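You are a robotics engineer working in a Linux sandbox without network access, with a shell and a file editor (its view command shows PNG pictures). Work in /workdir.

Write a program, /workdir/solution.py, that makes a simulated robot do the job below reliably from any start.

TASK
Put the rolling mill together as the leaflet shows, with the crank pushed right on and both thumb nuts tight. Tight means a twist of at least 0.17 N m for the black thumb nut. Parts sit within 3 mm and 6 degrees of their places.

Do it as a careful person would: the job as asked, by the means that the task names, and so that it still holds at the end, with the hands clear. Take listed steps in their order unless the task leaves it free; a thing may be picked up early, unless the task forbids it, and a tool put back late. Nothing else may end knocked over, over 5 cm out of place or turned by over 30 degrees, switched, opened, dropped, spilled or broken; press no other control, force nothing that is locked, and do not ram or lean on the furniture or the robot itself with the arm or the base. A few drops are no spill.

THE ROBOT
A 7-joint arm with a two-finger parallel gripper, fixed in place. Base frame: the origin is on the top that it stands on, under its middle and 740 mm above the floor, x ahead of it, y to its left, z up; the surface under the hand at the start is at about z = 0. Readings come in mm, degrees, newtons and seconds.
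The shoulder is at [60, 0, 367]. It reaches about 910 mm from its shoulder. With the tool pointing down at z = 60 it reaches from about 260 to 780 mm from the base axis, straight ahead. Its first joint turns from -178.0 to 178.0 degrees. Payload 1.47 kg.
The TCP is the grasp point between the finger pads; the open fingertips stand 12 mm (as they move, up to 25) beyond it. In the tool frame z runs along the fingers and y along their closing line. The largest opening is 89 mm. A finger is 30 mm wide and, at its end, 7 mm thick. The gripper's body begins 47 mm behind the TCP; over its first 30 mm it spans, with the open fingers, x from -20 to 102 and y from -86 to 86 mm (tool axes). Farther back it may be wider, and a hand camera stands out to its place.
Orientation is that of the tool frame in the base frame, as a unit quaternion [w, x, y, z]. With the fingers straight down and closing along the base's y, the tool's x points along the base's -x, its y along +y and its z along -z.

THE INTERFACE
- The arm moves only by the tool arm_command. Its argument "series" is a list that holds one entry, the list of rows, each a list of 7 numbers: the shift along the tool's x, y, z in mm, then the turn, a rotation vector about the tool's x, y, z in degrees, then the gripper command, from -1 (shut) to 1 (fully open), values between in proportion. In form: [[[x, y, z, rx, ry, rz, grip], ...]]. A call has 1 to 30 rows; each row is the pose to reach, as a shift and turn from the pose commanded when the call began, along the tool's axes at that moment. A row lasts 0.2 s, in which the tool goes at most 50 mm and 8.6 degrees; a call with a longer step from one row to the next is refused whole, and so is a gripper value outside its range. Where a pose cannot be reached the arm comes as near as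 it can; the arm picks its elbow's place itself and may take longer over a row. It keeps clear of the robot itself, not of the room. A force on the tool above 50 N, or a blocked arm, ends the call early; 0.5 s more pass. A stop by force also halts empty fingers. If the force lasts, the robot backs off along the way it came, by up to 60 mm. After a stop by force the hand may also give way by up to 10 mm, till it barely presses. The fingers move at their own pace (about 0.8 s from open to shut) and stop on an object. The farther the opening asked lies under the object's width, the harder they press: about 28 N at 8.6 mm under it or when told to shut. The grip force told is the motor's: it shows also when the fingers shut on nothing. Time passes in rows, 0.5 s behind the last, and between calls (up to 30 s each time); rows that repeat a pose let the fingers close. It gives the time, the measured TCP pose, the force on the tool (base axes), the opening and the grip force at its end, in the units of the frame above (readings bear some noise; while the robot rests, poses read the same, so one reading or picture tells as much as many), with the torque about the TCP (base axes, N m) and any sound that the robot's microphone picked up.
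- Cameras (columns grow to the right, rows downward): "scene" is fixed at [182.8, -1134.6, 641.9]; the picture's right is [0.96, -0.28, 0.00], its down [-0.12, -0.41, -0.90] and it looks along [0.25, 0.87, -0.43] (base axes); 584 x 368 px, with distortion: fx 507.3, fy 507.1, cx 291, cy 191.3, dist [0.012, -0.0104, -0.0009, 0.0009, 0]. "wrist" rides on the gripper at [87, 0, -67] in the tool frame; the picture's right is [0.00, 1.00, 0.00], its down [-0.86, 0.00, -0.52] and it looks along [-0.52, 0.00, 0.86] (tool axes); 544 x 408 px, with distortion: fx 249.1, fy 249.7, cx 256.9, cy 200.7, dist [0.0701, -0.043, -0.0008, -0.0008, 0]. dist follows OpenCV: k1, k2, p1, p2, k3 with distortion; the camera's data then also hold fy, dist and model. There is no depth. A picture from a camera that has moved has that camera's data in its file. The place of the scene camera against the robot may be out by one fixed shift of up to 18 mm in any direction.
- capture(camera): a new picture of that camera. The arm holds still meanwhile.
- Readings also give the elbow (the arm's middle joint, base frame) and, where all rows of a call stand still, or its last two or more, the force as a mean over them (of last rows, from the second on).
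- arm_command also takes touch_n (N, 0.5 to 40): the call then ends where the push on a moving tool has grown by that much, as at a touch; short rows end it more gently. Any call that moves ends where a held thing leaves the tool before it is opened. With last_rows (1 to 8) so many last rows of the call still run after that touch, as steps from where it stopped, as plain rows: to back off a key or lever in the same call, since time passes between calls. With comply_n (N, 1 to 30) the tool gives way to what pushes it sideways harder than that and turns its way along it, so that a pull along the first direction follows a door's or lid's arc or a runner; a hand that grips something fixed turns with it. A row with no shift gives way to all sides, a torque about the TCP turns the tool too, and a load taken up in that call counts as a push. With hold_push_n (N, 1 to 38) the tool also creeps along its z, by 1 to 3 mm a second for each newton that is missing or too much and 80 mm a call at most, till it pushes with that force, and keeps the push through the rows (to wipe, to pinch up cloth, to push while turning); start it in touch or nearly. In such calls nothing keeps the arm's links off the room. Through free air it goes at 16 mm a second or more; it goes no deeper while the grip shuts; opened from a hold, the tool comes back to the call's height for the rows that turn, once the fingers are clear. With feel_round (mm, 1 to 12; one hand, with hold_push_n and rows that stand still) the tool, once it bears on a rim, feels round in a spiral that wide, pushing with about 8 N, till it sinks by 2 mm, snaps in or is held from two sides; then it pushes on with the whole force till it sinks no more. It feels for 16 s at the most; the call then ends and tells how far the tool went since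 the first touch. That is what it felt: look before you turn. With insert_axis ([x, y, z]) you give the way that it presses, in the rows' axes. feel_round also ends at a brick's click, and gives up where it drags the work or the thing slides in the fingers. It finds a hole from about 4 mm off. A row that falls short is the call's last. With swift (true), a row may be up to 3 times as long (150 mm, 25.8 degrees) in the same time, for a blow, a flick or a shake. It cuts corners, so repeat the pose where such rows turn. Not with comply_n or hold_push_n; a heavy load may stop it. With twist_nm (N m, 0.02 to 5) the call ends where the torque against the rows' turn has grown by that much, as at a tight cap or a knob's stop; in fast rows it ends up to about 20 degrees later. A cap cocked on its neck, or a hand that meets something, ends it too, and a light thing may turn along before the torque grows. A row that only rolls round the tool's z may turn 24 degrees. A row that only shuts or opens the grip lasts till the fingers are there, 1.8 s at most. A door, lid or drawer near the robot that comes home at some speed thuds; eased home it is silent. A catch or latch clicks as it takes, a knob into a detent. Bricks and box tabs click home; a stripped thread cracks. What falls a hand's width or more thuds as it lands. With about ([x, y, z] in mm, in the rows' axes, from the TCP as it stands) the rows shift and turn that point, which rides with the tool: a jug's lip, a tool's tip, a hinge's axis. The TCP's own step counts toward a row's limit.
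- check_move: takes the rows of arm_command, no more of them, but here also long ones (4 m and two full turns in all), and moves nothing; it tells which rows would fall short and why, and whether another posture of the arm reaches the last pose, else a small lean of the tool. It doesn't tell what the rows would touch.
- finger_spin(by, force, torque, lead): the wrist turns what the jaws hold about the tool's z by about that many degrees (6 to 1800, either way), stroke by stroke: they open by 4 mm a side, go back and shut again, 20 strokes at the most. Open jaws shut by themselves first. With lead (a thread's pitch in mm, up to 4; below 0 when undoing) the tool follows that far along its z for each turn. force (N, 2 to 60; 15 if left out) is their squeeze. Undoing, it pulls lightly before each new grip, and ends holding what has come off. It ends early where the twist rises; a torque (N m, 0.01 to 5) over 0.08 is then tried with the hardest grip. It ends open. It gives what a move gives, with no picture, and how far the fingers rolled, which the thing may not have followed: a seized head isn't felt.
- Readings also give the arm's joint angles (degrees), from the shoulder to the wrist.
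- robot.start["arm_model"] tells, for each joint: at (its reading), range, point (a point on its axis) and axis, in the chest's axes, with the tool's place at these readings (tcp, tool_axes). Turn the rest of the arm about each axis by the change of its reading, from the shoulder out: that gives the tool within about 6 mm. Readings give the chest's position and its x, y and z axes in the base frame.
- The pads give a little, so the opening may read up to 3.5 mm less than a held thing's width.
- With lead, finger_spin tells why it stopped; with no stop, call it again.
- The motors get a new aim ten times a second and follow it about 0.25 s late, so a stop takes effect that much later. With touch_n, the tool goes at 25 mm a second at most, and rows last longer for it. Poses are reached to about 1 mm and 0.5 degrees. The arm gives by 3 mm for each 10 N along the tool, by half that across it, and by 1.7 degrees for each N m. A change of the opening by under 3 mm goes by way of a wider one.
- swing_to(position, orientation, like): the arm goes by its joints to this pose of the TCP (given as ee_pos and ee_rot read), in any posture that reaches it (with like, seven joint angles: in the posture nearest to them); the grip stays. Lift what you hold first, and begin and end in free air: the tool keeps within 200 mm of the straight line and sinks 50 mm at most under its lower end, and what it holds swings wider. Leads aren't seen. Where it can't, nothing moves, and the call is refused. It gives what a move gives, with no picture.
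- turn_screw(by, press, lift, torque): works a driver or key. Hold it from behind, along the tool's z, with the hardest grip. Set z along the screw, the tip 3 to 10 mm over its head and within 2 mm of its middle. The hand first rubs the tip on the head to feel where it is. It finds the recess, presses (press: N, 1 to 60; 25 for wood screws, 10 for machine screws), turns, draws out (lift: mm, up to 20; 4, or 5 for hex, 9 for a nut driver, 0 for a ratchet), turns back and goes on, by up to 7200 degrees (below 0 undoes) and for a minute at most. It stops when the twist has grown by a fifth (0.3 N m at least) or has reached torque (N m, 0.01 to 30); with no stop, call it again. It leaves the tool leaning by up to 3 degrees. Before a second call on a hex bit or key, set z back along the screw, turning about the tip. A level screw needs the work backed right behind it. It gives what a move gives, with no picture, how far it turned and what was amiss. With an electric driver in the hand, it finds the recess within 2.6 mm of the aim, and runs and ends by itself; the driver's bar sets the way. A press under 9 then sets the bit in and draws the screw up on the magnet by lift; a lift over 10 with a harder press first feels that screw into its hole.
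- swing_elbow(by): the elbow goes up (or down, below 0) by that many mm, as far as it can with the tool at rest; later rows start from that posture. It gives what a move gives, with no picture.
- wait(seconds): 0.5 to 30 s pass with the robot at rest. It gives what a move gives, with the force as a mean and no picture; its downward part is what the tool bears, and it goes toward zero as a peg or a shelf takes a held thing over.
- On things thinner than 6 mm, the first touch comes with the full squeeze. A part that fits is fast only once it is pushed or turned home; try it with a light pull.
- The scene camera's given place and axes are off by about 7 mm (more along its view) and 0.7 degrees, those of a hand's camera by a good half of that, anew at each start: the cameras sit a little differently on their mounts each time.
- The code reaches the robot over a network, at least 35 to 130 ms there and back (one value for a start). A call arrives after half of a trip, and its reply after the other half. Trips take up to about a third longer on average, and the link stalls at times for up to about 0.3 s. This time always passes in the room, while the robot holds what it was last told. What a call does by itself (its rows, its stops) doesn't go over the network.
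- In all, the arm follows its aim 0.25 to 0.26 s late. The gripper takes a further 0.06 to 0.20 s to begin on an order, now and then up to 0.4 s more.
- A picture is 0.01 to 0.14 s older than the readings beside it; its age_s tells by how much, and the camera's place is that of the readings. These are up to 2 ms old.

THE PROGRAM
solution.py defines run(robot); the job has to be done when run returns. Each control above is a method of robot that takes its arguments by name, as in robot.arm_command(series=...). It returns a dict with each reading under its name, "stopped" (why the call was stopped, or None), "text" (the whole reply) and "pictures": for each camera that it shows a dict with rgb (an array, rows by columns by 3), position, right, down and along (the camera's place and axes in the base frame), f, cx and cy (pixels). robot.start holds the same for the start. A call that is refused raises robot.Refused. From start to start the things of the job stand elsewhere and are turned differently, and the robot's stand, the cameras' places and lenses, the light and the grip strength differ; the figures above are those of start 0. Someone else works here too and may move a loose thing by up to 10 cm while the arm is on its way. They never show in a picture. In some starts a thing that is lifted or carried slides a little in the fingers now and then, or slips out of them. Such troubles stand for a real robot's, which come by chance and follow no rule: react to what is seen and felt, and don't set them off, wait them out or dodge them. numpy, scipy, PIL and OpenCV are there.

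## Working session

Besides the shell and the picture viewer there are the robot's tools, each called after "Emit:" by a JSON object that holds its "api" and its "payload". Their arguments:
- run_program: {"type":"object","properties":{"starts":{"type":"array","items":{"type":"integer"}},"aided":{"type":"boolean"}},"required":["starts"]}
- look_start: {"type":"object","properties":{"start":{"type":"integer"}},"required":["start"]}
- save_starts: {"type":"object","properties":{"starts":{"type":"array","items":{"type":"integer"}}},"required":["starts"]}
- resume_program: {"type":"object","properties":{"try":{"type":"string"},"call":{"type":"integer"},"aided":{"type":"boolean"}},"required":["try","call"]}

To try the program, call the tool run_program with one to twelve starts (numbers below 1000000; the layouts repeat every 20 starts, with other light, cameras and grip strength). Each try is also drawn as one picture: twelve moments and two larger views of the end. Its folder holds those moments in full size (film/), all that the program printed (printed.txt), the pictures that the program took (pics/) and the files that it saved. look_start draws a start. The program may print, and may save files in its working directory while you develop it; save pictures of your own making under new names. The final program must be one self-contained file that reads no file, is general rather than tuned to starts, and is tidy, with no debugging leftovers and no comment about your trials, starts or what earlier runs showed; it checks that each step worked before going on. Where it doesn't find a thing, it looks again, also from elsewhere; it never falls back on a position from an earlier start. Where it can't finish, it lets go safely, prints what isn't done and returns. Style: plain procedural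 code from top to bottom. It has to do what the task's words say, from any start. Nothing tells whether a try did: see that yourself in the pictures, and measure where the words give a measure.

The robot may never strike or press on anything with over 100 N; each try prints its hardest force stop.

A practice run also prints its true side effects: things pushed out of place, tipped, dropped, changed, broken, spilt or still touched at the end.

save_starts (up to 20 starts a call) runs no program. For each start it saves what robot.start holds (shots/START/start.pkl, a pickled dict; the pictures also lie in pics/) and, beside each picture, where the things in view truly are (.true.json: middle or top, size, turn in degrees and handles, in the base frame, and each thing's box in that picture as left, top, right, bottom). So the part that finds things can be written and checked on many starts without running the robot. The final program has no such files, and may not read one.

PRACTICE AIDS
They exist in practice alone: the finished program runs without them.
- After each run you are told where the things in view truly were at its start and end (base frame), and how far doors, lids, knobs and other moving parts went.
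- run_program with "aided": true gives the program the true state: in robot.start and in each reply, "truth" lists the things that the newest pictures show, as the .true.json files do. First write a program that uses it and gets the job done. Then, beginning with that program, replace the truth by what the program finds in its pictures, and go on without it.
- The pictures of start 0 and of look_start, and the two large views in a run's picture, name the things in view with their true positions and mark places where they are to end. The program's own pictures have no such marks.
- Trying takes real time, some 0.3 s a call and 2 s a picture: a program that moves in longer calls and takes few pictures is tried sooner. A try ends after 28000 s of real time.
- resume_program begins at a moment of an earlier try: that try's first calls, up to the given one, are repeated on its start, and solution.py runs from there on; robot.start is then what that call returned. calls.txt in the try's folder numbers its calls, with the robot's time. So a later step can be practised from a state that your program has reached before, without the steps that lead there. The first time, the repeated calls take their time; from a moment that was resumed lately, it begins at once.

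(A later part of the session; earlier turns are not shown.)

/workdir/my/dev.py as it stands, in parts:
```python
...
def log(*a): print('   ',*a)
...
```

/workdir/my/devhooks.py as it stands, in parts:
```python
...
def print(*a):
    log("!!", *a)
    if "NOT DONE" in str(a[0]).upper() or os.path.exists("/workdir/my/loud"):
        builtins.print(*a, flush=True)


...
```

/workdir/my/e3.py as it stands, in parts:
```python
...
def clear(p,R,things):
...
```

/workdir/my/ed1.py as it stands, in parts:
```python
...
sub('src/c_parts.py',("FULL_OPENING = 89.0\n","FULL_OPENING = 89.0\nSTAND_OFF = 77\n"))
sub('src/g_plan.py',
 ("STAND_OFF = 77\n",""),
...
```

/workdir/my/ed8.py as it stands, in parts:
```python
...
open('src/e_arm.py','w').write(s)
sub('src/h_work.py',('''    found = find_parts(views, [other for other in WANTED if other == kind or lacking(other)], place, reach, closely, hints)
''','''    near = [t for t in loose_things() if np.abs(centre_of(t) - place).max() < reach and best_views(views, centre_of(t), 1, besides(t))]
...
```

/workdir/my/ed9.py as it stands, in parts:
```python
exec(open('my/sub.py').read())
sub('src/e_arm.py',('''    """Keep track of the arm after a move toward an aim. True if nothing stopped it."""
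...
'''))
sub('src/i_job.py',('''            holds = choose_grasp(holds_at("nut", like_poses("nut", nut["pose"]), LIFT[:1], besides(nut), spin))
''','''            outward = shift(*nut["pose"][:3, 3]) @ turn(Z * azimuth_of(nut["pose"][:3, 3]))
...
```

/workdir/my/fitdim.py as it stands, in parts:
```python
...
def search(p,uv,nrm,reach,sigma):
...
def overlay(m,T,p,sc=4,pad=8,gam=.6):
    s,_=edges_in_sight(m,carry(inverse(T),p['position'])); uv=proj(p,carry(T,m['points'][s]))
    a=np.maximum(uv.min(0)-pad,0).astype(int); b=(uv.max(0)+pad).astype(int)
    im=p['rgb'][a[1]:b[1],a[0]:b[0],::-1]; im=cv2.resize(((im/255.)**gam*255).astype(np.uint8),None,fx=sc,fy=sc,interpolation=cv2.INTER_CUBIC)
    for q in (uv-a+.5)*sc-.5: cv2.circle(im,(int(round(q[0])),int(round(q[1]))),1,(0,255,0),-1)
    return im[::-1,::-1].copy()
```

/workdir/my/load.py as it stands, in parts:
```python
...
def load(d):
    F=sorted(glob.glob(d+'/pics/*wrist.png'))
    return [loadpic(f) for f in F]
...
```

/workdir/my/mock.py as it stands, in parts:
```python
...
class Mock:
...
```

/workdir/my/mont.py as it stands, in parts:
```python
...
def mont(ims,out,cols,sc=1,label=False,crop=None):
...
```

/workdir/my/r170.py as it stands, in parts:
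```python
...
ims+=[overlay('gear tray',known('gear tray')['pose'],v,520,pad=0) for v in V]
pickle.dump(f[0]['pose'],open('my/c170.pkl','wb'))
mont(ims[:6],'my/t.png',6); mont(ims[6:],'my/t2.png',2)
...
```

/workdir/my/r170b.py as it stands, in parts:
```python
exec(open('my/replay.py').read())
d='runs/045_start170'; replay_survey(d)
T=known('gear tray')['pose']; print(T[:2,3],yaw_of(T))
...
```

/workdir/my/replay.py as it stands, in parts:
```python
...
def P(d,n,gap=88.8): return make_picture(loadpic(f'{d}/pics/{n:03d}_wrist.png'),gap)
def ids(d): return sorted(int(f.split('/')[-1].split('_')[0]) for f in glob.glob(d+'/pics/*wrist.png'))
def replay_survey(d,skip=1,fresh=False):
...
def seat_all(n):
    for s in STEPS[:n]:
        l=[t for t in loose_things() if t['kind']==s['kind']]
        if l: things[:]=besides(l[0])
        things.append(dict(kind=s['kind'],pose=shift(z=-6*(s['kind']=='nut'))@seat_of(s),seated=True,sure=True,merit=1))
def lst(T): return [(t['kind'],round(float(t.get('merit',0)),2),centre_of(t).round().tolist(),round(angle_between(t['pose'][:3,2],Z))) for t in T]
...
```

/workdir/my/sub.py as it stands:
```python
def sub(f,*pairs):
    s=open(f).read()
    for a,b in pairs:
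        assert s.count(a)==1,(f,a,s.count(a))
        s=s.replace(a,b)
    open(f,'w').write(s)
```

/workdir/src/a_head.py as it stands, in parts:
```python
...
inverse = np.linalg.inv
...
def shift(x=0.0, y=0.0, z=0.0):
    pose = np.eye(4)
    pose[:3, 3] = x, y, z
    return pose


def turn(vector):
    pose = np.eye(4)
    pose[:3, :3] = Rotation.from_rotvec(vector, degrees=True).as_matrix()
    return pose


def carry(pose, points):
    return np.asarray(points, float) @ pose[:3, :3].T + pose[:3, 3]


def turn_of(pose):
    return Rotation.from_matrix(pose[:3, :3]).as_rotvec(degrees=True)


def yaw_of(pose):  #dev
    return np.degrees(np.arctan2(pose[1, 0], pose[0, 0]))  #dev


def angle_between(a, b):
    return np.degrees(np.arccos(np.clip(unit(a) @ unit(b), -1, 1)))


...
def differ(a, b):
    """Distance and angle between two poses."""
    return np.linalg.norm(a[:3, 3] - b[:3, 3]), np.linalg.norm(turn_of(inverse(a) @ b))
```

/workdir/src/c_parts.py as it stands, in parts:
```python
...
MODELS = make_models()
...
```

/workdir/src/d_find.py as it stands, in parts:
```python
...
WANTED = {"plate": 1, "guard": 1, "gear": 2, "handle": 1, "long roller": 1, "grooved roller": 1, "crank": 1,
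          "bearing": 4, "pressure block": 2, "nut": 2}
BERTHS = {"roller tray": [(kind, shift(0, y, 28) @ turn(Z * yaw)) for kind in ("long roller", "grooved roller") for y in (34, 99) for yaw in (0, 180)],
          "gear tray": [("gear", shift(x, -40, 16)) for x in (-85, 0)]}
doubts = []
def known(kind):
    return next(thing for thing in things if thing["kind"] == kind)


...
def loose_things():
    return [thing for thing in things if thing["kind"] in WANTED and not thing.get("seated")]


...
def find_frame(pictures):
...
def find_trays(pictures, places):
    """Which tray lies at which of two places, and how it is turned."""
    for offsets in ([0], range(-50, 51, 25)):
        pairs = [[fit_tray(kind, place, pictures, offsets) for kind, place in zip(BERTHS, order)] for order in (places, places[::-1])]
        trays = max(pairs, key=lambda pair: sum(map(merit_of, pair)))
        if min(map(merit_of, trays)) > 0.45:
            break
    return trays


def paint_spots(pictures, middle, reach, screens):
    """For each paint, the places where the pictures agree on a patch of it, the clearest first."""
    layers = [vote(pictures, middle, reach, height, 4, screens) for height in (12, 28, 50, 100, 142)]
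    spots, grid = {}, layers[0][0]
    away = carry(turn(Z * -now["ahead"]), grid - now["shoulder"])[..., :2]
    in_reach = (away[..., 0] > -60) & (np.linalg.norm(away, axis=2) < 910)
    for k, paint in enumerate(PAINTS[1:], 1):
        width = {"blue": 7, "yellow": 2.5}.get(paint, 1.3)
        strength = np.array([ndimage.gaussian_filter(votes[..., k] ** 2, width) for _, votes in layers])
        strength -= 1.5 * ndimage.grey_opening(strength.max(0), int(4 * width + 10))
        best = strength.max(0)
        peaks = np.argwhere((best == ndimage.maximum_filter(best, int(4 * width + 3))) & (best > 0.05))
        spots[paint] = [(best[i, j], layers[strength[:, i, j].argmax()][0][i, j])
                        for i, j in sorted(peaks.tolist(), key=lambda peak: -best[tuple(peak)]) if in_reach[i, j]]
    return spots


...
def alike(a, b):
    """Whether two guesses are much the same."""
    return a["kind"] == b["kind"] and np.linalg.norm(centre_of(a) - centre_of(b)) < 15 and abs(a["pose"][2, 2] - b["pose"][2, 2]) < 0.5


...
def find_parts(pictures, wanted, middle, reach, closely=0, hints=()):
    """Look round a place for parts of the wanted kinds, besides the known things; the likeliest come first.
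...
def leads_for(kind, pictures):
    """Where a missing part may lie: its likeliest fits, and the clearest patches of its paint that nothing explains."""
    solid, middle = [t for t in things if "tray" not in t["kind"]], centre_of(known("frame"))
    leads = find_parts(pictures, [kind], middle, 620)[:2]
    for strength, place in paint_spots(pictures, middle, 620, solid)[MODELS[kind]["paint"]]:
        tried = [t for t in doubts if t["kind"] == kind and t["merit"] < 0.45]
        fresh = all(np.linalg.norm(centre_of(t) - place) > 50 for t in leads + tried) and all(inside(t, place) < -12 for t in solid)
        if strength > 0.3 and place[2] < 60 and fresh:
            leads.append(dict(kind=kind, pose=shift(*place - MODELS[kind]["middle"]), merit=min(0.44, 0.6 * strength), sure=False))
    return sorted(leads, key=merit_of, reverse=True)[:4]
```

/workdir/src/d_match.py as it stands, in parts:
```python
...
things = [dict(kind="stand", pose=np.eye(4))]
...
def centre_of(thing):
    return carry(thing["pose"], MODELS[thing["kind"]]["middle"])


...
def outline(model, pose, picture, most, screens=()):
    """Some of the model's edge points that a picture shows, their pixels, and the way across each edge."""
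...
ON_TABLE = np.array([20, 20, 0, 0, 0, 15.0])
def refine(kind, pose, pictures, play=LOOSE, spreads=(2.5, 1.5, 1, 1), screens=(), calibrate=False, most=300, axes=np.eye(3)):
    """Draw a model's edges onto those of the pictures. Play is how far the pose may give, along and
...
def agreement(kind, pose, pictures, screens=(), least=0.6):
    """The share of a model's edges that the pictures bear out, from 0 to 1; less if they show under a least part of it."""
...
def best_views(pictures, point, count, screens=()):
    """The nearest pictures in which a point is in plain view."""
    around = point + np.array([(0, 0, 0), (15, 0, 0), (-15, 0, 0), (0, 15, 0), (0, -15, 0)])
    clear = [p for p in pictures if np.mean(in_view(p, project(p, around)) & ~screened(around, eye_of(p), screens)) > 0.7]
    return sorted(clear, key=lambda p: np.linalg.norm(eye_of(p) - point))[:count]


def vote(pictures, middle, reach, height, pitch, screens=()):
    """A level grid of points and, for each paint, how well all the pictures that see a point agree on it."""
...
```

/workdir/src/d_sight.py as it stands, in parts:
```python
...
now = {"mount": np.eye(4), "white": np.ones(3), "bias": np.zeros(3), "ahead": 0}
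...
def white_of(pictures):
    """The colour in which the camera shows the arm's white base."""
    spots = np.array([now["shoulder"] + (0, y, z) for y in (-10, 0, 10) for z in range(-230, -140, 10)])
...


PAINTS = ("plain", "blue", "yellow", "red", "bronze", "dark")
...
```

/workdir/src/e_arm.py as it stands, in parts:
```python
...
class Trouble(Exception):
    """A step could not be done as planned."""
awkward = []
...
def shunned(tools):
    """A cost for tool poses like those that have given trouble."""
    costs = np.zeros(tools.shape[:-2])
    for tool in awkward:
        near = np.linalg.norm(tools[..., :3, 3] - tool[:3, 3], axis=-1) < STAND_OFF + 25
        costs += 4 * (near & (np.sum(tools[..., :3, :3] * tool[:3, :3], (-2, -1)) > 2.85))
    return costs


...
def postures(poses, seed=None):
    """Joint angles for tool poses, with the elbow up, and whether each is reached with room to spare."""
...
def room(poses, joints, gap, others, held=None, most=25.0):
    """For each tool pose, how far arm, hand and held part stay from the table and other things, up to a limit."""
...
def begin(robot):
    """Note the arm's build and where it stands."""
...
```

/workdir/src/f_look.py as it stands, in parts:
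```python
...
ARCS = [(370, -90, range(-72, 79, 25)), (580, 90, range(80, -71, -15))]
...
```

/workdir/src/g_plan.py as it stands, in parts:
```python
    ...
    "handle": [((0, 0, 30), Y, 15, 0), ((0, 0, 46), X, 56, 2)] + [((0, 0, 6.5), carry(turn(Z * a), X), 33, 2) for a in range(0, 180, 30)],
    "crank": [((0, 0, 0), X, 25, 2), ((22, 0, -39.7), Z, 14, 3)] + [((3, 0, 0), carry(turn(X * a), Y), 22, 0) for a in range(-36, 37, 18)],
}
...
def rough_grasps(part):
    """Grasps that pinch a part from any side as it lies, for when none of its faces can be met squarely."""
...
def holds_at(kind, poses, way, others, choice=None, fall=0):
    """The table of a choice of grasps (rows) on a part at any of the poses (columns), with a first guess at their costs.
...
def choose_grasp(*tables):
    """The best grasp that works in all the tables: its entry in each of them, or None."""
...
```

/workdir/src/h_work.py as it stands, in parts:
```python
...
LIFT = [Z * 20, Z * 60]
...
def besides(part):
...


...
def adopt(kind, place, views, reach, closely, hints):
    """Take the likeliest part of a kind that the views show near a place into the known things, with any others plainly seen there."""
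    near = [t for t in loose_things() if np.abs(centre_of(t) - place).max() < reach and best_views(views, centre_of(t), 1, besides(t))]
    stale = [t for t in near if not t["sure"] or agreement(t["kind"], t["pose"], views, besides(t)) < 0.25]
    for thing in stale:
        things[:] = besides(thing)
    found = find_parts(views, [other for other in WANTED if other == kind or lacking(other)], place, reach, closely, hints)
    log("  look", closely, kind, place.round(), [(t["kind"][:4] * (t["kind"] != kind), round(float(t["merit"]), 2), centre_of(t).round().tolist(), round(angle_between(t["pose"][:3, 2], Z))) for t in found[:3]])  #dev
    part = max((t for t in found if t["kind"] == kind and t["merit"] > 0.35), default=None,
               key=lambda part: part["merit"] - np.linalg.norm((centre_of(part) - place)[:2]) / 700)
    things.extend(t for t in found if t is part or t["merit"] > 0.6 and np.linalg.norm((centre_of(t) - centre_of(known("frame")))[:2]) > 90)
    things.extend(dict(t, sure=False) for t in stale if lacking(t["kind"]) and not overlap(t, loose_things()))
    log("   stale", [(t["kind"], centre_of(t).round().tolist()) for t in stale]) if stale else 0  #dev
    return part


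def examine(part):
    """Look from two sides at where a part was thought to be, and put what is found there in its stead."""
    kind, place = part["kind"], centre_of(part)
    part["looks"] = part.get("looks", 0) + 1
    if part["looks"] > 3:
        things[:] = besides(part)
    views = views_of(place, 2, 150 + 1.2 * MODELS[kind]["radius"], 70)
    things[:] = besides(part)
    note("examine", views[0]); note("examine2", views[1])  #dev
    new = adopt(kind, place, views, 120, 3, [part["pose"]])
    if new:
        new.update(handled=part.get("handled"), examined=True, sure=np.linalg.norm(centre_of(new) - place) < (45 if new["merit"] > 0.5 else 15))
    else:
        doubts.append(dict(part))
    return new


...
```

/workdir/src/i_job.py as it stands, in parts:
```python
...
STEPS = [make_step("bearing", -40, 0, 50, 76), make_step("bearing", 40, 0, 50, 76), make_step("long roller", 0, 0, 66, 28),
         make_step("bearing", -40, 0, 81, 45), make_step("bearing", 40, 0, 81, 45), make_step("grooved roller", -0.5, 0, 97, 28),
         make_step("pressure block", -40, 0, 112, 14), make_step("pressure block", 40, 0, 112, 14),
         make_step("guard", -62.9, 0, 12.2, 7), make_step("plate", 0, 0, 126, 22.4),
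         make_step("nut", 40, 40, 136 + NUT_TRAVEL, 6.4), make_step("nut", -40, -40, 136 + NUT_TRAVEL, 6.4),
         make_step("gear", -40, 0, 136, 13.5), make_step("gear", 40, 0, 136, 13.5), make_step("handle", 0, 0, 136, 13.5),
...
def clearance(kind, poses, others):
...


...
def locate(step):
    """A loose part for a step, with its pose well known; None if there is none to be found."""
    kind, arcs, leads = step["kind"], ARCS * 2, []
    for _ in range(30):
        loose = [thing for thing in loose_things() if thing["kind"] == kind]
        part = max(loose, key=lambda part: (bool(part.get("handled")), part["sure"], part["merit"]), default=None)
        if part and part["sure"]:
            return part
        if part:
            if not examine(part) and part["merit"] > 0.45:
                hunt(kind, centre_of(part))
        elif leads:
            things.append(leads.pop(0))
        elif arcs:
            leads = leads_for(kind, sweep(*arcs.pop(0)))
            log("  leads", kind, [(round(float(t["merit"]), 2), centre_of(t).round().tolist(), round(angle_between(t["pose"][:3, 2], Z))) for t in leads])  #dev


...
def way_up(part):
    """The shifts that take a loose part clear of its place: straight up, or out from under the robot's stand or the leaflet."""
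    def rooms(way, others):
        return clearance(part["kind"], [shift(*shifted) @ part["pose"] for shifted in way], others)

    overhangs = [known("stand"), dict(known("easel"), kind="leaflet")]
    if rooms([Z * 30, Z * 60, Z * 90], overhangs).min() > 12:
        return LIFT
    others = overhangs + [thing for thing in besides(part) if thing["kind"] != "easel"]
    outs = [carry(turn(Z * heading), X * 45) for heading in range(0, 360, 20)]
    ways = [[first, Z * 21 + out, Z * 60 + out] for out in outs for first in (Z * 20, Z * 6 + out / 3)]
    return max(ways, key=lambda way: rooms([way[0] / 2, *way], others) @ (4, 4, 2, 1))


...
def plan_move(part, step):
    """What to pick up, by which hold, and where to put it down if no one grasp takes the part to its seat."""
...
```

View /workdir/my/t.png

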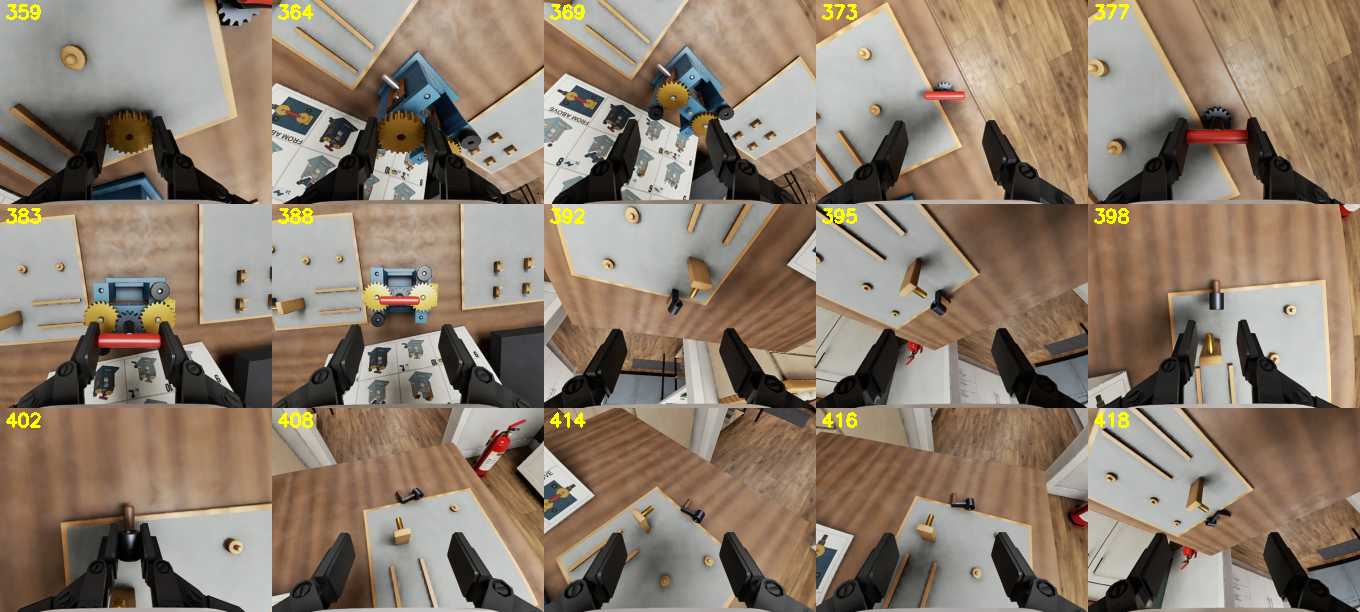

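```bash
cd /workdir; export OMP_NUM_THREADS=1 OPENBLAS_NUM_THREADS=1; cat > my/r172.py <<'E'
exec(open('my/replay.py').read())
d='runs/045_start172'; replay_survey(d)
seat_all(15); things[:]=[t for t in things if t['kind']!='crank' and (t.get('seated') or t['kind'] not in WANTED)]
V=[P(d,n) for n in (422,425)]
f=find_parts(V,['crank'],np.array([306,814,13.]),120,3); print(lst(f)); c=f[0]; c['views']=[]
pickle.dump(c,open('my/c172.pkl','wb'))
S=np.array([60,0,367.])
for name,p in (('hub',(0,0,0)),('gripend',(36,0,-39.7)),('elbow',(-2,0,-42))):
    q=carry(c['pose'],np.array(p,float)); print(name,q.round(),np.linalg.norm(q-S).round(),np.linalg.norm((q-S)[:2]).round())
print('nearest',np.linalg.norm(carry(c['pose'],MODELS['crank']['skin'])-S,axis=1).min())
E
time python3 my/r172.py 2>&1 | cut -c1-500; rm -f survey.pkl; sed -n '/^def begin/,/^def hand_model/p' src/e_arm.py | head -150 | cut -c1-190; cat my/mock.py | head -30
```

```text
    frame [257.4 426.4] 83.7 merit 0.79 easel 0.82 mount [-0.9  1.1 -4.2] [0.37 0.24 0.24] white [0.99 1.   0.99]
    found ease 0.82 roll 0.65 gear 0.64 nut 0.88 nut 0.86 pres 0.82 guar 0.80 bear 0.74 bear 0.73 pres 0.73 gear 0.72 gear 0.72 long 0.71 bear 0.70 groo 0.63 hand 0.53 plat 0.85? bear 0.77? cran 0.71?
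next pic 48
[('crank', 0.76, [306.0, 814.0, 12.0], 88), ('crank', 0.47, [306.0, 776.0, 63.0], 24)]
hub [326. 807.  15.] 919.0 849.0
gripend [279. 831.   5.] 933.0 860.0
elbow [285. 795.  14.] 898.0 826.0
nearest 892.2270132763057
def begin(robot):
    """Note the arm's build and where it stands."""
    chest = shift(*robot.start["chest position"])
    chest[:3, :3] = np.transpose(robot.start["chest axes"])
    arm = robot.start["arm_model"]
    now.update(robot=robot, arm=arm, chest=chest, shoulder=carry(chest, arm["point"][0]), opening=FULL_OPENING, held=None, retreat=[], thuds=0,
               mishaps=(Trouble, robot.Refused, ValueError))
    reading(robot.start)
    now["aim"] = now["tool"]
"""kinematic mock: exact motion, no pictures"""
class Mock:
    class Refused(Exception): pass
    def __init__(s,n):
        s.start=start(n); w,x,y,z=s.start['ee_rot']; s.T=shift(*s.start['ee_pos']); s.T[:3,:3]=Rotation.from_quat([x,y,z,w]).as_matrix(); s.q=np.array(s.start['joint angles']); s.t=0; s.gap=89.; s.n=0
    def rep(s):
        x,y,z,w=Rotation.from_matrix(s.T[:3,:3]).as_quat(); s.n+=1
        return {'stopped':None,'text':'','clock':s.t,'ee_pos':s.T[:3,3].tolist(),'ee_rot':[w,x,y,z],'ft_force':[0,0,0],'ft_torque':[0,0,0],'finger_gap':s.gap,'joint angles':s.q.tolist()}
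    def arm_command(s,series,**o):
        T0=s.T; assert 1<=len(series[0])<=30
        for r in series[0]:
            T=T0@shift(*r[:3])@turn(np.array(r[3:6])); d,a=differ(s.T,T); assert d<=50 and a<=8.6,(d,a); s.T=T; s.t+=.2; s.gap=44.5*(r[6]+1)
            s.q=postures([T],s.q)[0][0]
        s.t+=.6; return s.rep()
    def swing_to(s,position,orientation,like):
        w,x,y,z=orientation; s.T=shift(*position); s.T[:3,:3]=Rotation.from_quat([x,y,z,w]).as_matrix(); s.q=np.array(like); s.t+=4; return s.rep()
    def capture(s,camera):
        p=dict(s.start['pictures']['wrist']); L=s.T@LENS_ON_TOOL; p['position']=L[:3,3]; p['right'],p['down'],p['along']=L[:3,:3].T; return {'pictures':{'wrist':p}}
real	2m4.537s
user	2m4.017s
sys	0m0.285s
```

```bash
cd /workdir; sed -n '/^def fit_tray/,/^def find_trays/p' src/d_find.py; grep -h -A12 "^def distances" src/*.py; grep -h -A14 "^def agreement" src/*.py; grep -n "awkward" src/*.py | cut -c1-160; sed -n '/^def follow/,/^def straight/p' src/e_arm.py | cut -c1-200; cat my/reg.py | head -30; cat my/scene.py | head -20
```

```text
def fit_tray(kind, place, pictures, offsets):
    views = best_views(pictures, place[:3, 3], 5, things)
    starts = [place @ shift(x, y) @ turn(Z * yaw) for x in offsets for y in offsets for yaw in (0, 90, 180, 270)]
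    poses = [refine(kind, start, views, ON_TABLE, (8, 5, 3, 1.5)) for start in starts]
    return max((dict(kind=kind, pose=pose, merit=agreement(kind, pose, views, things)) for pose in poses), key=merit_of)


def find_trays(pictures, places):
def distances(model, poses, other, pose, most=25.0):
    """About how far a model at each of the poses stays from another model; below zero where they meet."""
    least = np.full(len(poses), most)
    relative = inverse(pose) @ poses
    apart = np.abs(relative[:, :3, :3] @ model["middle"] + relative[:, :3, 3] - other["middle"]) - other["half"]
    close = np.flatnonzero(np.linalg.norm(np.maximum(apart, 0), axis=1) < model["radius"] + most)
    for part in np.array_split(close, len(close) // 40 + 1):
        for a, b, at in ((model, other, relative[part]), (other, model, inverse(relative[part]))):
            points = a["skin"] @ at[:, :3, :3].transpose(0, 2, 1) + at[:, None, :3, 3]
            for solid in b["solids"]:
                within = (points > solid["low"] - most) & (points < solid["high"] + most)
                i, j = np.nonzero(within[..., 0] & within[..., 1] & within[..., 2])
                if len(i):
def agreement(kind, pose, pictures, screens=(), least=0.6):
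    """The share of a model's edges that the pictures bear out, from 0 to 1; less if they show under a least part of it."""
    found, total = 0, 0
    for picture in pictures:
        points, pixels, across, share = outline(MODELS[kind], pose, picture, 300, screens)
        if len(points) > 5:
            offset, clear = nearest_edges(picture, pixels, across, 1)
            found += share * np.mean(clear * np.exp(-0.5 * (offset / 0.8) ** 2))
            total += share
    return found / max(total, least)


def proof(kind, pose, pictures, screens, bar=0.35):
    """How much of the pictures a model explains: each patch along its edges counts once, by how far its match lies above a bar."""
    model, total = MODELS[kind], 0
src/e_arm.py:8:awkward = []
src/e_arm.py:13:    awkward.append(tool)
src/e_arm.py:20:    for tool in awkward:
def follow(poses, opening=None, **options):
    """Send the tool through poses, one a row. True if it got to the last one."""
    if opening is not None:
        now["opening"] = opening
    grip = float(np.clip(2 * now["opening"] / FULL_OPENING - 1, -1, 1))
    while poses:
        steps = [inverse(now["aim"]) @ pose for pose in poses[:30]]
        steps = list(itertools.takewhile(lambda step: np.linalg.norm(turn_of(step)) < 150, steps))
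        rows = [[*map(float, step[:3, 3]), *map(float, turn_of(step)), grip] for step in steps]
        aim, poses = poses[len(steps) - 1], poses[len(steps):]
        if not arrived(now["robot"].arm_command(series=[rows], **options), None if "hold_push_n" in options else aim):
            return False
    return True


def through(poses, pace=46.0):
    """Send the tool from one pose straight to the next."""
    return follow([row for a, b in zip([now["aim"], *poses], poses) for row in between(a, b, pace)])


def straight(goal, opening=None, pace=46.0, **options):
"""plan all steps of all layouts: reg.py tag [old]"""
exec(open('my/dev.py').read())
def save(t): pass
if 'old' in sys.argv: PALM.pop()
out={}
for d in open('my/layouts.txt').read().split():
    state(d); row=[]
    if not crank_fits(known('frame')['pose'],0): known('frame')['pose']=plan_room()[1]['pose']
    for step in STEPS:
        c=[t for t in loose_things() if t['kind']==step['kind']]
        if not c: things.append(dict(kind=step['kind'],pose=seat_of(step),seated=True)); row.append(None); continue
        part=max(c,key=merit_of); hist=[]
        for _ in range(4):
            try: q,hold,aside=plan_move(part,step)
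            except Trouble: hist.append(99); break
            hist.append(round(float(hold['cost']),1))
            if not aside: break
            q['pose']=shift(z=-max(0,-sunk(dict(q,pose=aside[0]))))@aside[0]
        part.update(pose=seat_of(step),seated=True); row.append(hist)
    out[d]=row
pickle.dump(out,open(f'my/reg_{sys.argv[1]}.pkl','wb'))
"""approximate scenes from truth for planner tests"""
def truth_pose(kind,x):
    m=MODELS[kind]; t=x['tilt']; R=turn(Z*x['yaw'])
    if t>60 and 'roller' not in kind: R=R@(m['rests'][1] if kind!='nut' else turn(X*90))
    T=shift(*x['centre'])@R@shift(*-m['middle'])
    low=carry(T,m['corners'])[:,2].min()
    return shift(z=max(0,-low))@T
def truth_scene(s):
    reset(); inv={v:k for k,v in NAMES.items()}
    for x in truth(s):
        k=inv[x['name']]; things.append(dict(kind=k,pose=truth_pose(k,x),merit=1))
```

```bash
cd /workdir; export OMP_NUM_THREADS=1 OPENBLAS_NUM_THREADS=1; python3 - <<'E'
exec(open('my/sub.py').read())
sub('src/i_job.py',
('''straight up, or out from under the robot's stand or the leaflet."""''','''straight up, or out from under what it would catch on."""'''),
('''    if rooms([Z * 30, Z * 60, Z * 90], overhangs).min() > 12:
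        return LIFT
    others = overhangs + [thing for thing in besides(part) if thing["kind"] != "easel"]
''','''    others = overhangs + [thing for thing in besides(part) if thing["kind"] != "easel"]
    if rooms([Z * 30, Z * 60, Z * 90], overhangs).min() > 12 and rooms([Z * up for up in range(20, 71, 10)], others).min() > 4:
        return LIFT
'''),
('''    return max(ways, key=lambda way: rooms([way[0] / 2, *way], others) @ (4, 4, 2, 1))
''','''    return max(ways, key=lambda way: rooms([way[0] / 2, way[0], way[1], (way[1] + way[2]) / 2, way[2]], others) @ (4, 4, 2, 1, 1)
               - np.linalg.norm(centre_of(part) + way[2] - now["shoulder"]) / 4)
'''),
('''    kind, arcs, leads = step["kind"], ARCS * 2, []
    for _ in range(30):
''','''    kind, arcs, leads = step["kind"], ARCS + [(radius, -twist, azimuths) for radius, twist, azimuths in ARCS], []
    for _ in range(45):
'''),
('''        doubts.append(dict(part))
        raise Trouble("no way to grasp it")''','''        doubts.append(dict(part))
        awkward.clear()
        raise Trouble("no way to grasp it")'''))
sub('src/e_arm.py',
('''    """A cost for tool poses like those that have given trouble."""
    costs = np.zeros(tools.shape[:-2])''','''    """A cost for tool poses like those that have given trouble; the second time rules them out."""
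    times = np.zeros(tools.shape[:-2])'''),
('''        costs += 4 * (near & (np.sum(tools[..., :3, :3] * tool[:3, :3], (-2, -1)) > 2.85))
    return costs
''','''        times += near & (np.sum(tools[..., :3, :3] * tool[:3, :3], (-2, -1)) > 2.85)
    return np.where(times < 2, 4 * times, np.inf)
'''))
sub('src/d_find.py',
('if strength > 0.3 and place[2] < 60 and fresh:','if strength > 0.1 and place[2] < 60 and fresh:'),
('''def paint_spots(pictures''','''def follow_trays(pictures):
    """Fit a tray anew where the pictures show that it has been shifted."""
    for tray in [thing for thing in things if "tray" in thing["kind"]]:
        screens = [thing for thing in things if thing is not tray]
        seen = sum(outline(MODELS[tray["kind"]], tray["pose"], picture, 300, screens)[3] for picture in pictures)
        log("   tray", round(seen, 2), round(agreement(tray["kind"], tray["pose"], pictures, screens), 2)) if seen > 0.6 else 0  #dev
        if seen > 0.6 and agreement(tray["kind"], tray["pose"], pictures, screens) < 0.2:
            found = fit_tray(tray["kind"], tray["pose"], pictures, range(-120, 121, 30), (-20, 0, 20), screens)
            log("   TRAY", np.round(differ(found["pose"], tray["pose"])), found["merit"])  #dev
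            if found["merit"] > 0.35:
                tray.update(found)


def paint_spots(pictures'''),
('''def fit_tray(kind, place, pictures, offsets):
    views = best_views(pictures, place[:3, 3], 5, things)
    starts = [place @ shift(x, y) @ turn(Z * yaw) for x in offsets for y in offsets for yaw in (0, 90, 180, 270)]''','''def fit_tray(kind, place, pictures, offsets, yaws, screens):
    views = best_views(pictures, place[:3, 3], 5, screens)
    starts = [place @ shift(x, y) @ turn(Z * yaw) for x in offsets for y in offsets for yaw in yaws]'''),
('merit=agreement(kind, pose, views, things)) for pose in poses), key=merit_of)\n\n\ndef find_trays','merit=agreement(kind, pose, views, screens)) for pose in poses), key=merit_of)\n\n\ndef find_trays'),
('''[[fit_tray(kind, place, pictures, offsets) for kind, place in zip(BERTHS, order)] for order in (places, places[::-1])]''',
'''[[fit_tray(kind, place, pictures, offsets, (0, 90, 180, 270), things) for kind, place in zip(BERTHS, order)]
                 for order in (places, places[::-1])]'''))
sub('src/h_work.py',
('''    near = [t for t in loose_things() if np.abs''','''    follow_trays(views)
    near = [t for t in loose_things() if np.abs'''),
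('''    things.extend(t for t in found if t is part or t["merit"] > 0.6 and np.linalg.norm((centre_of(t) - centre_of(known("frame")))[:2]) > 90)
''','''    expected = stale + [dict(kind=kind, pose=pose) for pose in hints]
    things.extend(t for t in found if t is part or t["merit"] > (0.4 if any(alike(t, other) for other in expected) else 0.6)
                  and np.linalg.norm((centre_of(t) - centre_of(known("frame")))[:2]) > 90)
'''))
sub('src/g_plan.py',
('''    "crank": [((0, 0, 0), X, 25, 2), ((22, 0, -39.7), Z, 14, 3)] + [((3, 0, 0)''','''    "crank": [((0, 0, 0), X, 25, 2), ((22, 0, -39.7), Z, 14, 3), ((0, 0, -18), Z, 58, 4)]
    + [((3, 0, 0)'''))
E
cat > my/r3.py <<'E'
exec(open('my/replay.py').read())
def save(t): pass
def show(part,step):
    t=time.time()
    try:
        q,h,a=plan_move(part,step); T=h['pose']@inverse(h['grip'])
        print('plan',q['kind'],'rough',h['rough'],'w',h['width'],'cost',round(h['cost'],1),'lean',round(angle_between(T[:3,2],-Z)),'way',[w.round().tolist() for w in h['way']],'aside',a and (a[0][:3,3].round(),round(angle_between(a[0][:3,2],Z))),round(time.time()-t)); return T
    except Trouble as e: print('FAIL',e,round(time.time()-t))
begin(Mock(12))
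d='runs/045_start172'; replay_survey(d)
seat_all(15); things[:]=[t for t in things if t.get('seated') or t['kind'] not in WANTED]
c=pickle.load(open('my/c172.pkl','rb')); things.append(c); show(c,STEPS[-1])
d='runs/045_start170'; replay_survey(d); seat_all(15)
c=known('crank'); things[:]=[t for t in things if t.get('seated') or t['kind'] not in WANTED or t is c]
print(lst([c]), clearance('crank',[shift(z=u)@c['pose'] for u in range(0,71,10)],[known('gear tray')]).round()); show(c,STEPS[-1])
things[:]=besides(c)
for ns in ((499,501,503,506),(508,510),(600,602)):
    T=known('gear tray')['pose']; t=time.time(); follow_trays([P(d,n) for n in ns]); print(ns,round(time.time()-t)); new=known('gear tray')['pose']; known('gear tray')['pose']=T
known('gear tray')['pose']=new
c=dict(kind='crank',pose=pickle.load(open('my/c170.pkl','rb')),merit=.7,sure=True); things.append(c)
for k in range(7):
    T=show(c,STEPS[-1])
    if T is not None: awkward.append(T)
E
time python3 my/r3.py 2>&1 | cut -c1-300
```

```text
FAIL no way to grasp it 9
[('crank', 0.56, [665.0, 364.0, 37.0], 1)] [ 1.  4.  4.  4. -0. -5. -2.  4.]
plan crank rough False w 22 cost 2.5 lean 11 way [[14.0, -5.0, 6.0], [42.0, -15.0, 21.0], [42.0, -15.0, 60.0]] aside (array([ 384., -129.,   55.]), 0) 2
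       tray 0.84 0.66
       tray 2.26 0.05
       TRAY [112.  15.] 0.4531699783354254
(499, 501, 503, 506) 6
       tray 0.63 0.02
       TRAY [111.  15.] 0.4668063197248173
(508, 510) 2
       tray 0.94 0.04
       TRAY [170.  20.] 0.0
(600, 602) 0
plan crank rough False w 22 cost 5.2 lean 49 way [[0.0, 0.0, 20.0], [0.0, 0.0, 60.0]] aside (array([ 384., -129.,   55.]), 0) 2
plan crank rough False w 25 cost 7.2 lean 45 way [[0.0, 0.0, 20.0], [0.0, 0.0, 60.0]] aside (array([ 384., -129.,   55.]), 0) 2
plan crank rough False w 25 cost 7.9 lean 55 way [[0.0, 0.0, 20.0], [0.0, 0.0, 60.0]] aside (array([ 384., -129.,   55.]), 0) 2
plan crank rough False w 22 cost 9.2 lean 49 way [[0.0, 0.0, 20.0], [0.0, 0.0, 60.0]] aside (array([ 384., -129.,   55.]), 0) 2
plan crank rough False w 25 cost 11.2 lean 45 way [[0.0, 0.0, 20.0], [0.0, 0.0, 60.0]] aside (array([ 384., -129.,   55.]), 0) 2
plan crank rough False w 25 cost 11.9 lean 55 way [[0.0, 0.0, 20.0], [0.0, 0.0, 60.0]] aside (array([ 384., -129.,   55.]), 0) 2
plan crank rough False w 22 cost 10.6 lean 53 way [[0.0, 0.0, 20.0], [0.0, 0.0, 60.0]] aside (array([487., -52.,  47.]), 0) 3
real	0m32.795s
user	0m32.620s
sys	0m0.136s
```

```bash
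cd /workdir; export OMP_NUM_THREADS=1 OPENBLAS_NUM_THREADS=1; sed -i 's/views = best_views(pictures, place\[:3, 3\], 5, screens)$/views = best_views(pictures, place[:3, 3], 5, screens) or pictures/' src/d_find.py; cat > my/r4.py <<'E'
exec(open('my/replay.py').read())
begin(Mock(12))
d='runs/045_start172'; replay_survey(d)
seat_all(15); things[:]=[t for t in things if t.get('seated') or t['kind'] not in WANTED]
c=pickle.load(open('my/c172.pkl','rb')); things.append(c); print(c['pose'].round(2)[:3], way_up(c), carry(c['pose'],MODELS['crank']['corners'])[:,2].min())
for name,ch in (('fine',None),('rough',rough_grasps(c))):
    t=holds_at('crank',[c['pose']],way_up(c),besides(c),ch)
    w=t['choice']['widths']; ok=np.isfinite(t['costs'][:,0]); print(name,len(w),ok.sum(),sorted(set(w[ok])))
    for r in np.argsort(t['costs'][:,0])[:6]:
        T=t['tools'][r,0]; print('  ',w[r],t['costs'][r,0].round(1),T[:3,3].round(),round(angle_between(T[:3,2],-Z)),'room',room(T[None],None,w[r],t['others'],most=6).round(1),postures([T,shift(z=20)@T,shift(z=60)@T])[1])
    h=choose_grasp(t); print(h and h[0]['cost'])
E
time python3 my/r4.py 2>&1 | cut -c1-300; sed -n '/^def finger_solids/,/^def hand_model/p' src/*.py | head -30; grep -n "^PALM" -A4 src/*.py | cut -c1-220; grep -h -A22 "^def room" src/*.py
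```

```text
[[-2.1000e-01 -9.0000e-02  9.7000e-01  3.2564e+02]
 [ 9.4000e-01  2.4000e-01  2.3000e-01  8.0666e+02]
 [-2.6000e-01  9.7000e-01  3.0000e-02  1.5220e+01]] [array([ 0.,  0., 20.]), array([ 0.,  0., 60.])] -2.1110795777915143
fine 3932 8 [np.int64(58)]
   58 6.2 [310. 791.  33.] 65 room [-8.9] [ True  True  True]
   58 6.2 [311. 789.  29.] 65 room [-6.] [ True  True  True]
   58 6.3 [310. 792.  31.] 65 room [-6.9] [ True  True  True]
   58 9.9 [310. 792.  31.] 55 room [-8.5] [ True  True  True]
   58 10.5 [310. 791.  27.] 65 room [-5.5] [ True  True  True]
   58 13.1 [309. 795.  35.] 55 room [-8.5] [ True  True  True]
None
rough 4825 41 [np.int64(33), np.int64(34), np.int64(58), np.int64(59), np.int64(60), np.int64(61), np.int64(62), np.int64(64), np.int64(66), np.int64(67)]
   64 3.5 [304. 792.  26.] 45 room [-10.1] [ True  True  True]
   66 3.7 [304. 794.  23.] 45 room [-10.3] [ True  True  True]
   60 5.1 [309. 791.  30.] 60 room [-18.4] [ True  True  True]
   60 5.1 [309. 793.  34.] 60 room [-16.4] [ True  True  True]
   61 5.2 [309. 794.  31.] 60 room [-18.1] [ True  True  True]
   64 5.2 [306. 799.  33.] 45 room [-7.7] [ True  True  True]
None
def finger_solids(gap):
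    tip, side = fingertip(gap), gap / 2
    solids = []
    for b in BOTH:
        solids += [loft([oblong(-15, 15, side * b, (side + thick) * b, tip - back) for thick, back in ((7, 0), (13, 17), (13, 38))]),
                   loft([oblong(-17, 17, side * b, (side + 14) * b, tip - 38), oblong(-19, 19, side * b, (0.75 * side + 54) * b, tip - 61),
                         oblong(-19, 19, 0, 60 * b, -100)])]
    return solids


PALM = [loft([oblong(-20, 20, -50, 50, -47), oblong(-34, 34, -50, 50, -110)]), box(58, 103, -23, 23, -115, -56),
        box(-56, -30, -22, 22, -118, -68), box(-40, 62, -42, 42, -190, -108), box(20, 29, -23, 23, -110, -47)]


@functools.cache
def hand_model(gap):
src/c_parts.py:103:PALM = [loft([oblong(-20, 20, -50, 50, -47), oblong(-34, 34, -50, 50, -110)]), box(58, 103, -23, 23, -115, -56),
src/c_parts.py-104-        box(-56, -30, -22, 22, -118, -68), box(-40, 62, -42, 42, -190, -108), box(20, 29, -23, 23, -110, -47)]
src/c_parts.py-105-
src/c_parts.py-106-
src/c_parts.py-107-@functools.cache
def room(poses, joints, gap, others, held=None, most=25.0):
    """For each tool pose, how far arm, hand and held part stay from the table and other things, up to a limit."""
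    poses = np.asarray(poses)
    bodies = [(hand_model(round(gap)), poses)] + ([(MODELS[held["kind"]], poses @ held["grip"])] if held else [])
    least = np.full(len(poses), float(most))
    for model, at in bodies:
        least = np.minimum(least, (at[:, 2, :3] @ model["corners"].T).min(1) + at[:, 2, 3])
        for thing in others:
            least = np.minimum(least, distances(model, at, MODELS[thing["kind"]], thing["pose"], float(most)))
    if joints is None:
        return least
    _, points, axes = arm_poses(joints)
    balls = [(poses[:, :3, 3] - back * poses[:, :3, 2], 48) for back in (200, 247)]
    balls += [(points[:, 4] - back * axes[:, 4], 62) for back in (0, 60, 120, 180, 240, 300)]
    for centres, radius in balls:
        least = np.minimum(least, centres[:, 2] - radius)
        for thing in others:
            if thing["kind"] in ("frame", "easel", "guard", "stand"):
                least = np.minimum(least, -inside(thing, centres) - radius)
    return least


def between(a, b, pace=46.0, turning=8.0):
real	0m5.213s
user	0m5.100s
sys	0m0.096s
```

```bash
cd /workdir; python3 - <<'E'
import glob,re,numpy as np
rows=[]
for f in sorted(glob.glob('runs/0[234]*/trace.txt')):
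    L=open(f).read().split('\n'); last=None; tl=None
    for i,l in enumerate(L):
        m=re.search(r'ee_pos: \[([^\]]*)\]',l); c=re.search(r'clock: ([\d.]+)',l); g=re.search(r'finger_gap: ([\d.]+)',l)
        if not m: continue
        p=np.array(eval(m.group(1))); t=float(c.group(1))
        if i+1<len(L) and 'capture' in L[i+1] and 'gripper_force: 0.0' not in l and p[2]<125 and 'left the tool' not in l and float(g.group(1))>3: last,tl=p,t
        if 'left the tool' in l and last is not None:
            rows.append((round(t-tl,1),round(p[2]-last[2]),round(np.linalg.norm((p-last)[:2])),'swing' if 'swing_to' in l else 'rows'))
rows.sort(); print(len(rows)); print(rows)
E
grep -h -A12 "^def arrived" src/e_arm.py; sed -n '/^def swing(/,$p' src/e_arm.py | grep -v "#dev" | cut -c1-200 | head -75
```

```text
84
[(1.5, -2, 2, 'rows'), (1.9, 59, 0, 'rows'), (2.0, 59, 1, 'rows'), (2.0, 60, 1, 'rows'), (2.0, 60, 2, 'rows'), (2.0, 61, 1, 'rows'), (2.1, 59, 2, 'rows'), (2.1, 59, 2, 'rows'), (2.1, 59, 2, 'rows'), (2.1, 60, 2, 'rows'), (2.2, 31, 1, 'rows'), (2.2, 59, 2, 'rows'), (2.2, 60, 1, 'rows'), (2.2, 60, 1, 'rows'), (2.2, 60, 1, 'rows'), (2.3, 59, 1, 'rows'), (2.3, 59, 1, 'rows'), (2.3, 60, 0, 'rows'), (2.3, 61, 1, 'rows'), (2.4, 60, 1, 'rows'), (2.5, 59, 0, 'rows'), (2.5, 60, 0, 'rows'), (2.5, 60, 2, 'rows'), (2.5, 62, 1, 'rows'), (2.6, 59, 1, 'rows'), (2.6, 60, 2, 'rows'), (2.6, 61, 1, 'rows'), (2.6, 61, 3, 'rows'), (2.6, 62, 2, 'rows'), (2.7, 60, 1, 'rows'), (2.7, 60, 1, 'rows'), (2.7, 60, 2, 'rows'), (2.7, 61, 1, 'rows'), (2.8, 60, 0, 'rows'), (2.9, 115, 11, 'rows'), (3.0, 31, 1, 'rows'), (3.0, 59, 1, 'rows'), (3.4, 96, 15, 'swing'), (3.5, 135, 36, 'rows'), (3.5, 154, 260, 'swing'), (3.6, 55, 64, 'swing'), (3.6, 97, 101, 'swing'), (3.7, 175, 137, 'rows'), (3.8, 113, 22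, 'rows'), (3.8, 216, 3, 'rows'), (3.8, 221, 1, 'rows'), (3.8, 222, 1, 'rows'), (3.9, 224, 1, 'rows'), (4.0, 142, 193, 'swing'), (4.2, 101, 197, 'swing'), (4.2, 154, 1, 'rows'), (4.3, 213, 25, 'rows'), (4.5, 222, 1, 'rows'), (4.6, 146, 8, 'rows'), (4.6, 152, 243, 'rows'), (4.6, 206, 25, 'swing'), (4.6, 210, 23, 'swing'), (4.7, 87, 9, 'swing'), (4.7, 214, 141, 'swing'), (4.9, 151, 231, 'rows'), (5.0, 164, 385, 'rows'), (5.1, 159, 245, 'swing'), (5.2, 121, 558, 'rows'), (5.2, 126, 14, 'rows'), (5.4, 177, 198, 'swing'), (5.4, 205, 427, 'swing'), (5.4, 208, 306, 'swing'), (5.6, 208, 354, 'rows'), (5.6, 213, 276, 'swing'), (5.7, 162, 324, 'swing'), (5.7, 177, 426, 'swing'), (5.7, 225, 570, 'swing'), (5.8, 191, 486, 'swing'), (5.8, 213, 162, 'swing'), (6.1, 216, 82, 'swing'), (6.3, 213, 276, 'rows'), (7.1, 59, 32, 'rows'), (7.3, 84, 11, 'swing'), (7.5, 118, 563, 'swing'), (7.6, 67, 328, 'rows'), (7.7, 66, 113, 'rows'), (8.3, 217, 451, 'swing'), (8.4, 66, 113, 'rows'), (9.0, 95, 449, 'rows')]
def arrived(reply, aim):
    """Keep track of the arm after a move toward an aim. True if the move was not cut short."""
    reading(reply)
    slipped = now["held"] and abs(now["gap"] - now["held"]["gap"]) > 4
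    whole = not (now["stopped"] or slipped or "out of reach" in reply["text"])
    now["aim"] = aim @ part_of(inverse(aim) @ now["tool"], 0.3) if whole and aim is not None else now["tool"]
    if slipped:
        raise Trouble("it slipped in the fingers or out of them")
    return whole


def follow(poses, opening=None, **options):
    """Send the tool through poses, one a row. True if it got to the last one."""
def swing(goal, joints):
    """Go to a pose by the joints, in legs so short that each stays near a straight line. True if nothing stopped the arm."""
    for legs in range(int(np.abs(joints - now["joints"]).max() / 150) + 1, 8):
        way = np.linspace(now["joints"], joints, 8 * legs + 1)
        poses = arm_poses(way)[0]
        places = poses[:, :3, 3]
        off = places[:-1] - np.vstack([np.linspace(a, b, 8, endpoint=False) for a, b in zip(places[::8], places[8::8])])
        if np.linalg.norm(off, axis=1).max() < 150 and off[:, 2].min() > -35:
            break
    for leg, posture in zip(np.reshape([*poses[1:-1], goal], (-1, 8, 4, 4)), way[8::8]):
        pose = leg[-1]
        x, y, z, w = Rotation.from_matrix(pose[:3, :3]).as_quat()
        try:
            reply = now["robot"].swing_to(position=(pose[:3, 3] + now["bias"]).tolist(), orientation=[w, x, y, z], like=posture.tolist())
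            there = arrived(reply, pose)
        except now["robot"].Refused:
            there = through(leg)
        if not there:
            return False
    return True


def travel(goal, joints, opening=None):
    """Take the tool to a pose and the arm to a posture: straight up, across by the joints, and straight down."""
    opening = now["opening"] if opening is None else opening
    for _ in range(3):
        up, over = lowest_way(goal, joints, now["gap"] if now["held"] else opening)
        risen = up[0] is now["aim"] and opening == now["opening"] or straight(up[0], opening)
        if not risen and (now["stopped"] or not swing(*up)):
            balk(goal, f"stopped on the way: {now['stopped']}")
        if np.abs(up[1] - now["joints"]).max() < 10:
            break
    if not swing(*over) or over[0] is not goal and not straight(goal) and now["stopped"]:
        balk(goal, f"stopped on the way: {now['stopped']}")
    if differ(now["tool"], goal)[0] > 4:
        swing(goal, joints)
    if differ(now["tool"], goal)[0] > 6:
        now["aim"] = now["tool"]
        balk(goal, "the arm falls short")


def begin(robot):
    """Note the arm's build and where it stands."""
    chest = shift(*robot.start["chest position"])
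    chest[:3, :3] = np.transpose(robot.start["chest axes"])
    arm = robot.start["arm_model"]
    now.update(robot=robot, arm=arm, chest=chest, shoulder=carry(chest, arm["point"][0]), opening=FULL_OPENING, held=None, retreat=[], thuds=0,
               mishaps=(Trouble, robot.Refused, ValueError))
    reading(robot.start)
    now["aim"] = now["tool"]
```

```bash
cd /workdir; export OMP_NUM_THREADS=1 OPENBLAS_NUM_THREADS=1; cat > my/r163.py <<'E'
exec(open('my/replay.py').read())
d='runs/044_start163'; now['ahead']=0; now['mount']=np.eye(4)
I=ids(d)[1:]; V=[P(d,n) for n in I[:8]]; now['white']=white_of(V[:1]); print(now['white'])
pose=find_frame(V); print(pose[:2,3],yaw_of(pose),'true', carry(shift(513,50)@turn(Z*52),X*14.6),52)
c=carry(pose,MODELS['frame']['middle'])
grid,votes=vote(V,(400,100),640,70,8); blue=ndimage.uniform_filter(votes[...,PAINTS.index('blue')]**2,11); place=grid[np.unravel_index(blue.argmax(),blue.shape)]; print(place,blue.max())
views=best_views(V,place,5); print(len(views), agreement('frame',pose,views))
T=shift(513,50)@turn(Z*52)@shift(14.6)
for t in (T,T@turn(Z*180)):
    t=refine('frame',t,views,ON_TABLE,(5,3,2,1.5)); print('true',t[:2,3],yaw_of(t),agreement('frame',t,views))
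p2=refine('frame',pose,best_views(V,c,8),ON_TABLE,(4,3,2,1.5),calibrate=True); print(p2[:2,3],yaw_of(p2),now['mount'][:3,3],turn_of(now['mount']),agreement('frame',p2,views))
ims=[overlay('frame',p2,v,230) for v in views]
now['mount']=np.eye(4)
p2=refine('frame',T,best_views(V,c,8),ON_TABLE,(4,3,2,1.5),calibrate=True); print(p2[:2,3],yaw_of(p2),now['mount'][:3,3],turn_of(now['mount']),agreement('frame',p2,views))
mont(ims,'my/t.png',5)
E
time python3 my/r163.py 2>&1 | cut -c1-300
```

```text
[1.04761905 1.         0.94011976]
[504.28015544  31.46753322] -127.88364014376285 true [521.98865754  61.504957     0.        ] 52
[496.  20.  70.] 0.9325766896182123
4 0.2709077009078202
true [523.95762988  57.73224893] 52.72283896267062 0.5570807354789218
true [524.01856584  57.92966475] -127.41878582417206 0.5230242960867771
[508.53725757  32.95115968] -127.92242843356792 [ 2.03872999  4.18183441 -3.07998929] [ 0.47363295 -0.60856891 -0.1815592 ] 0.2855111927722532
[522.19015496  60.77498712] 52.374433709324926 [-0.28792275  1.09589539 -3.81006865] [-0.37032607  0.45669461  0.07502336] 0.7317533914625234
real	0m2.275s
user	0m2.043s
sys	0m0.120s
```

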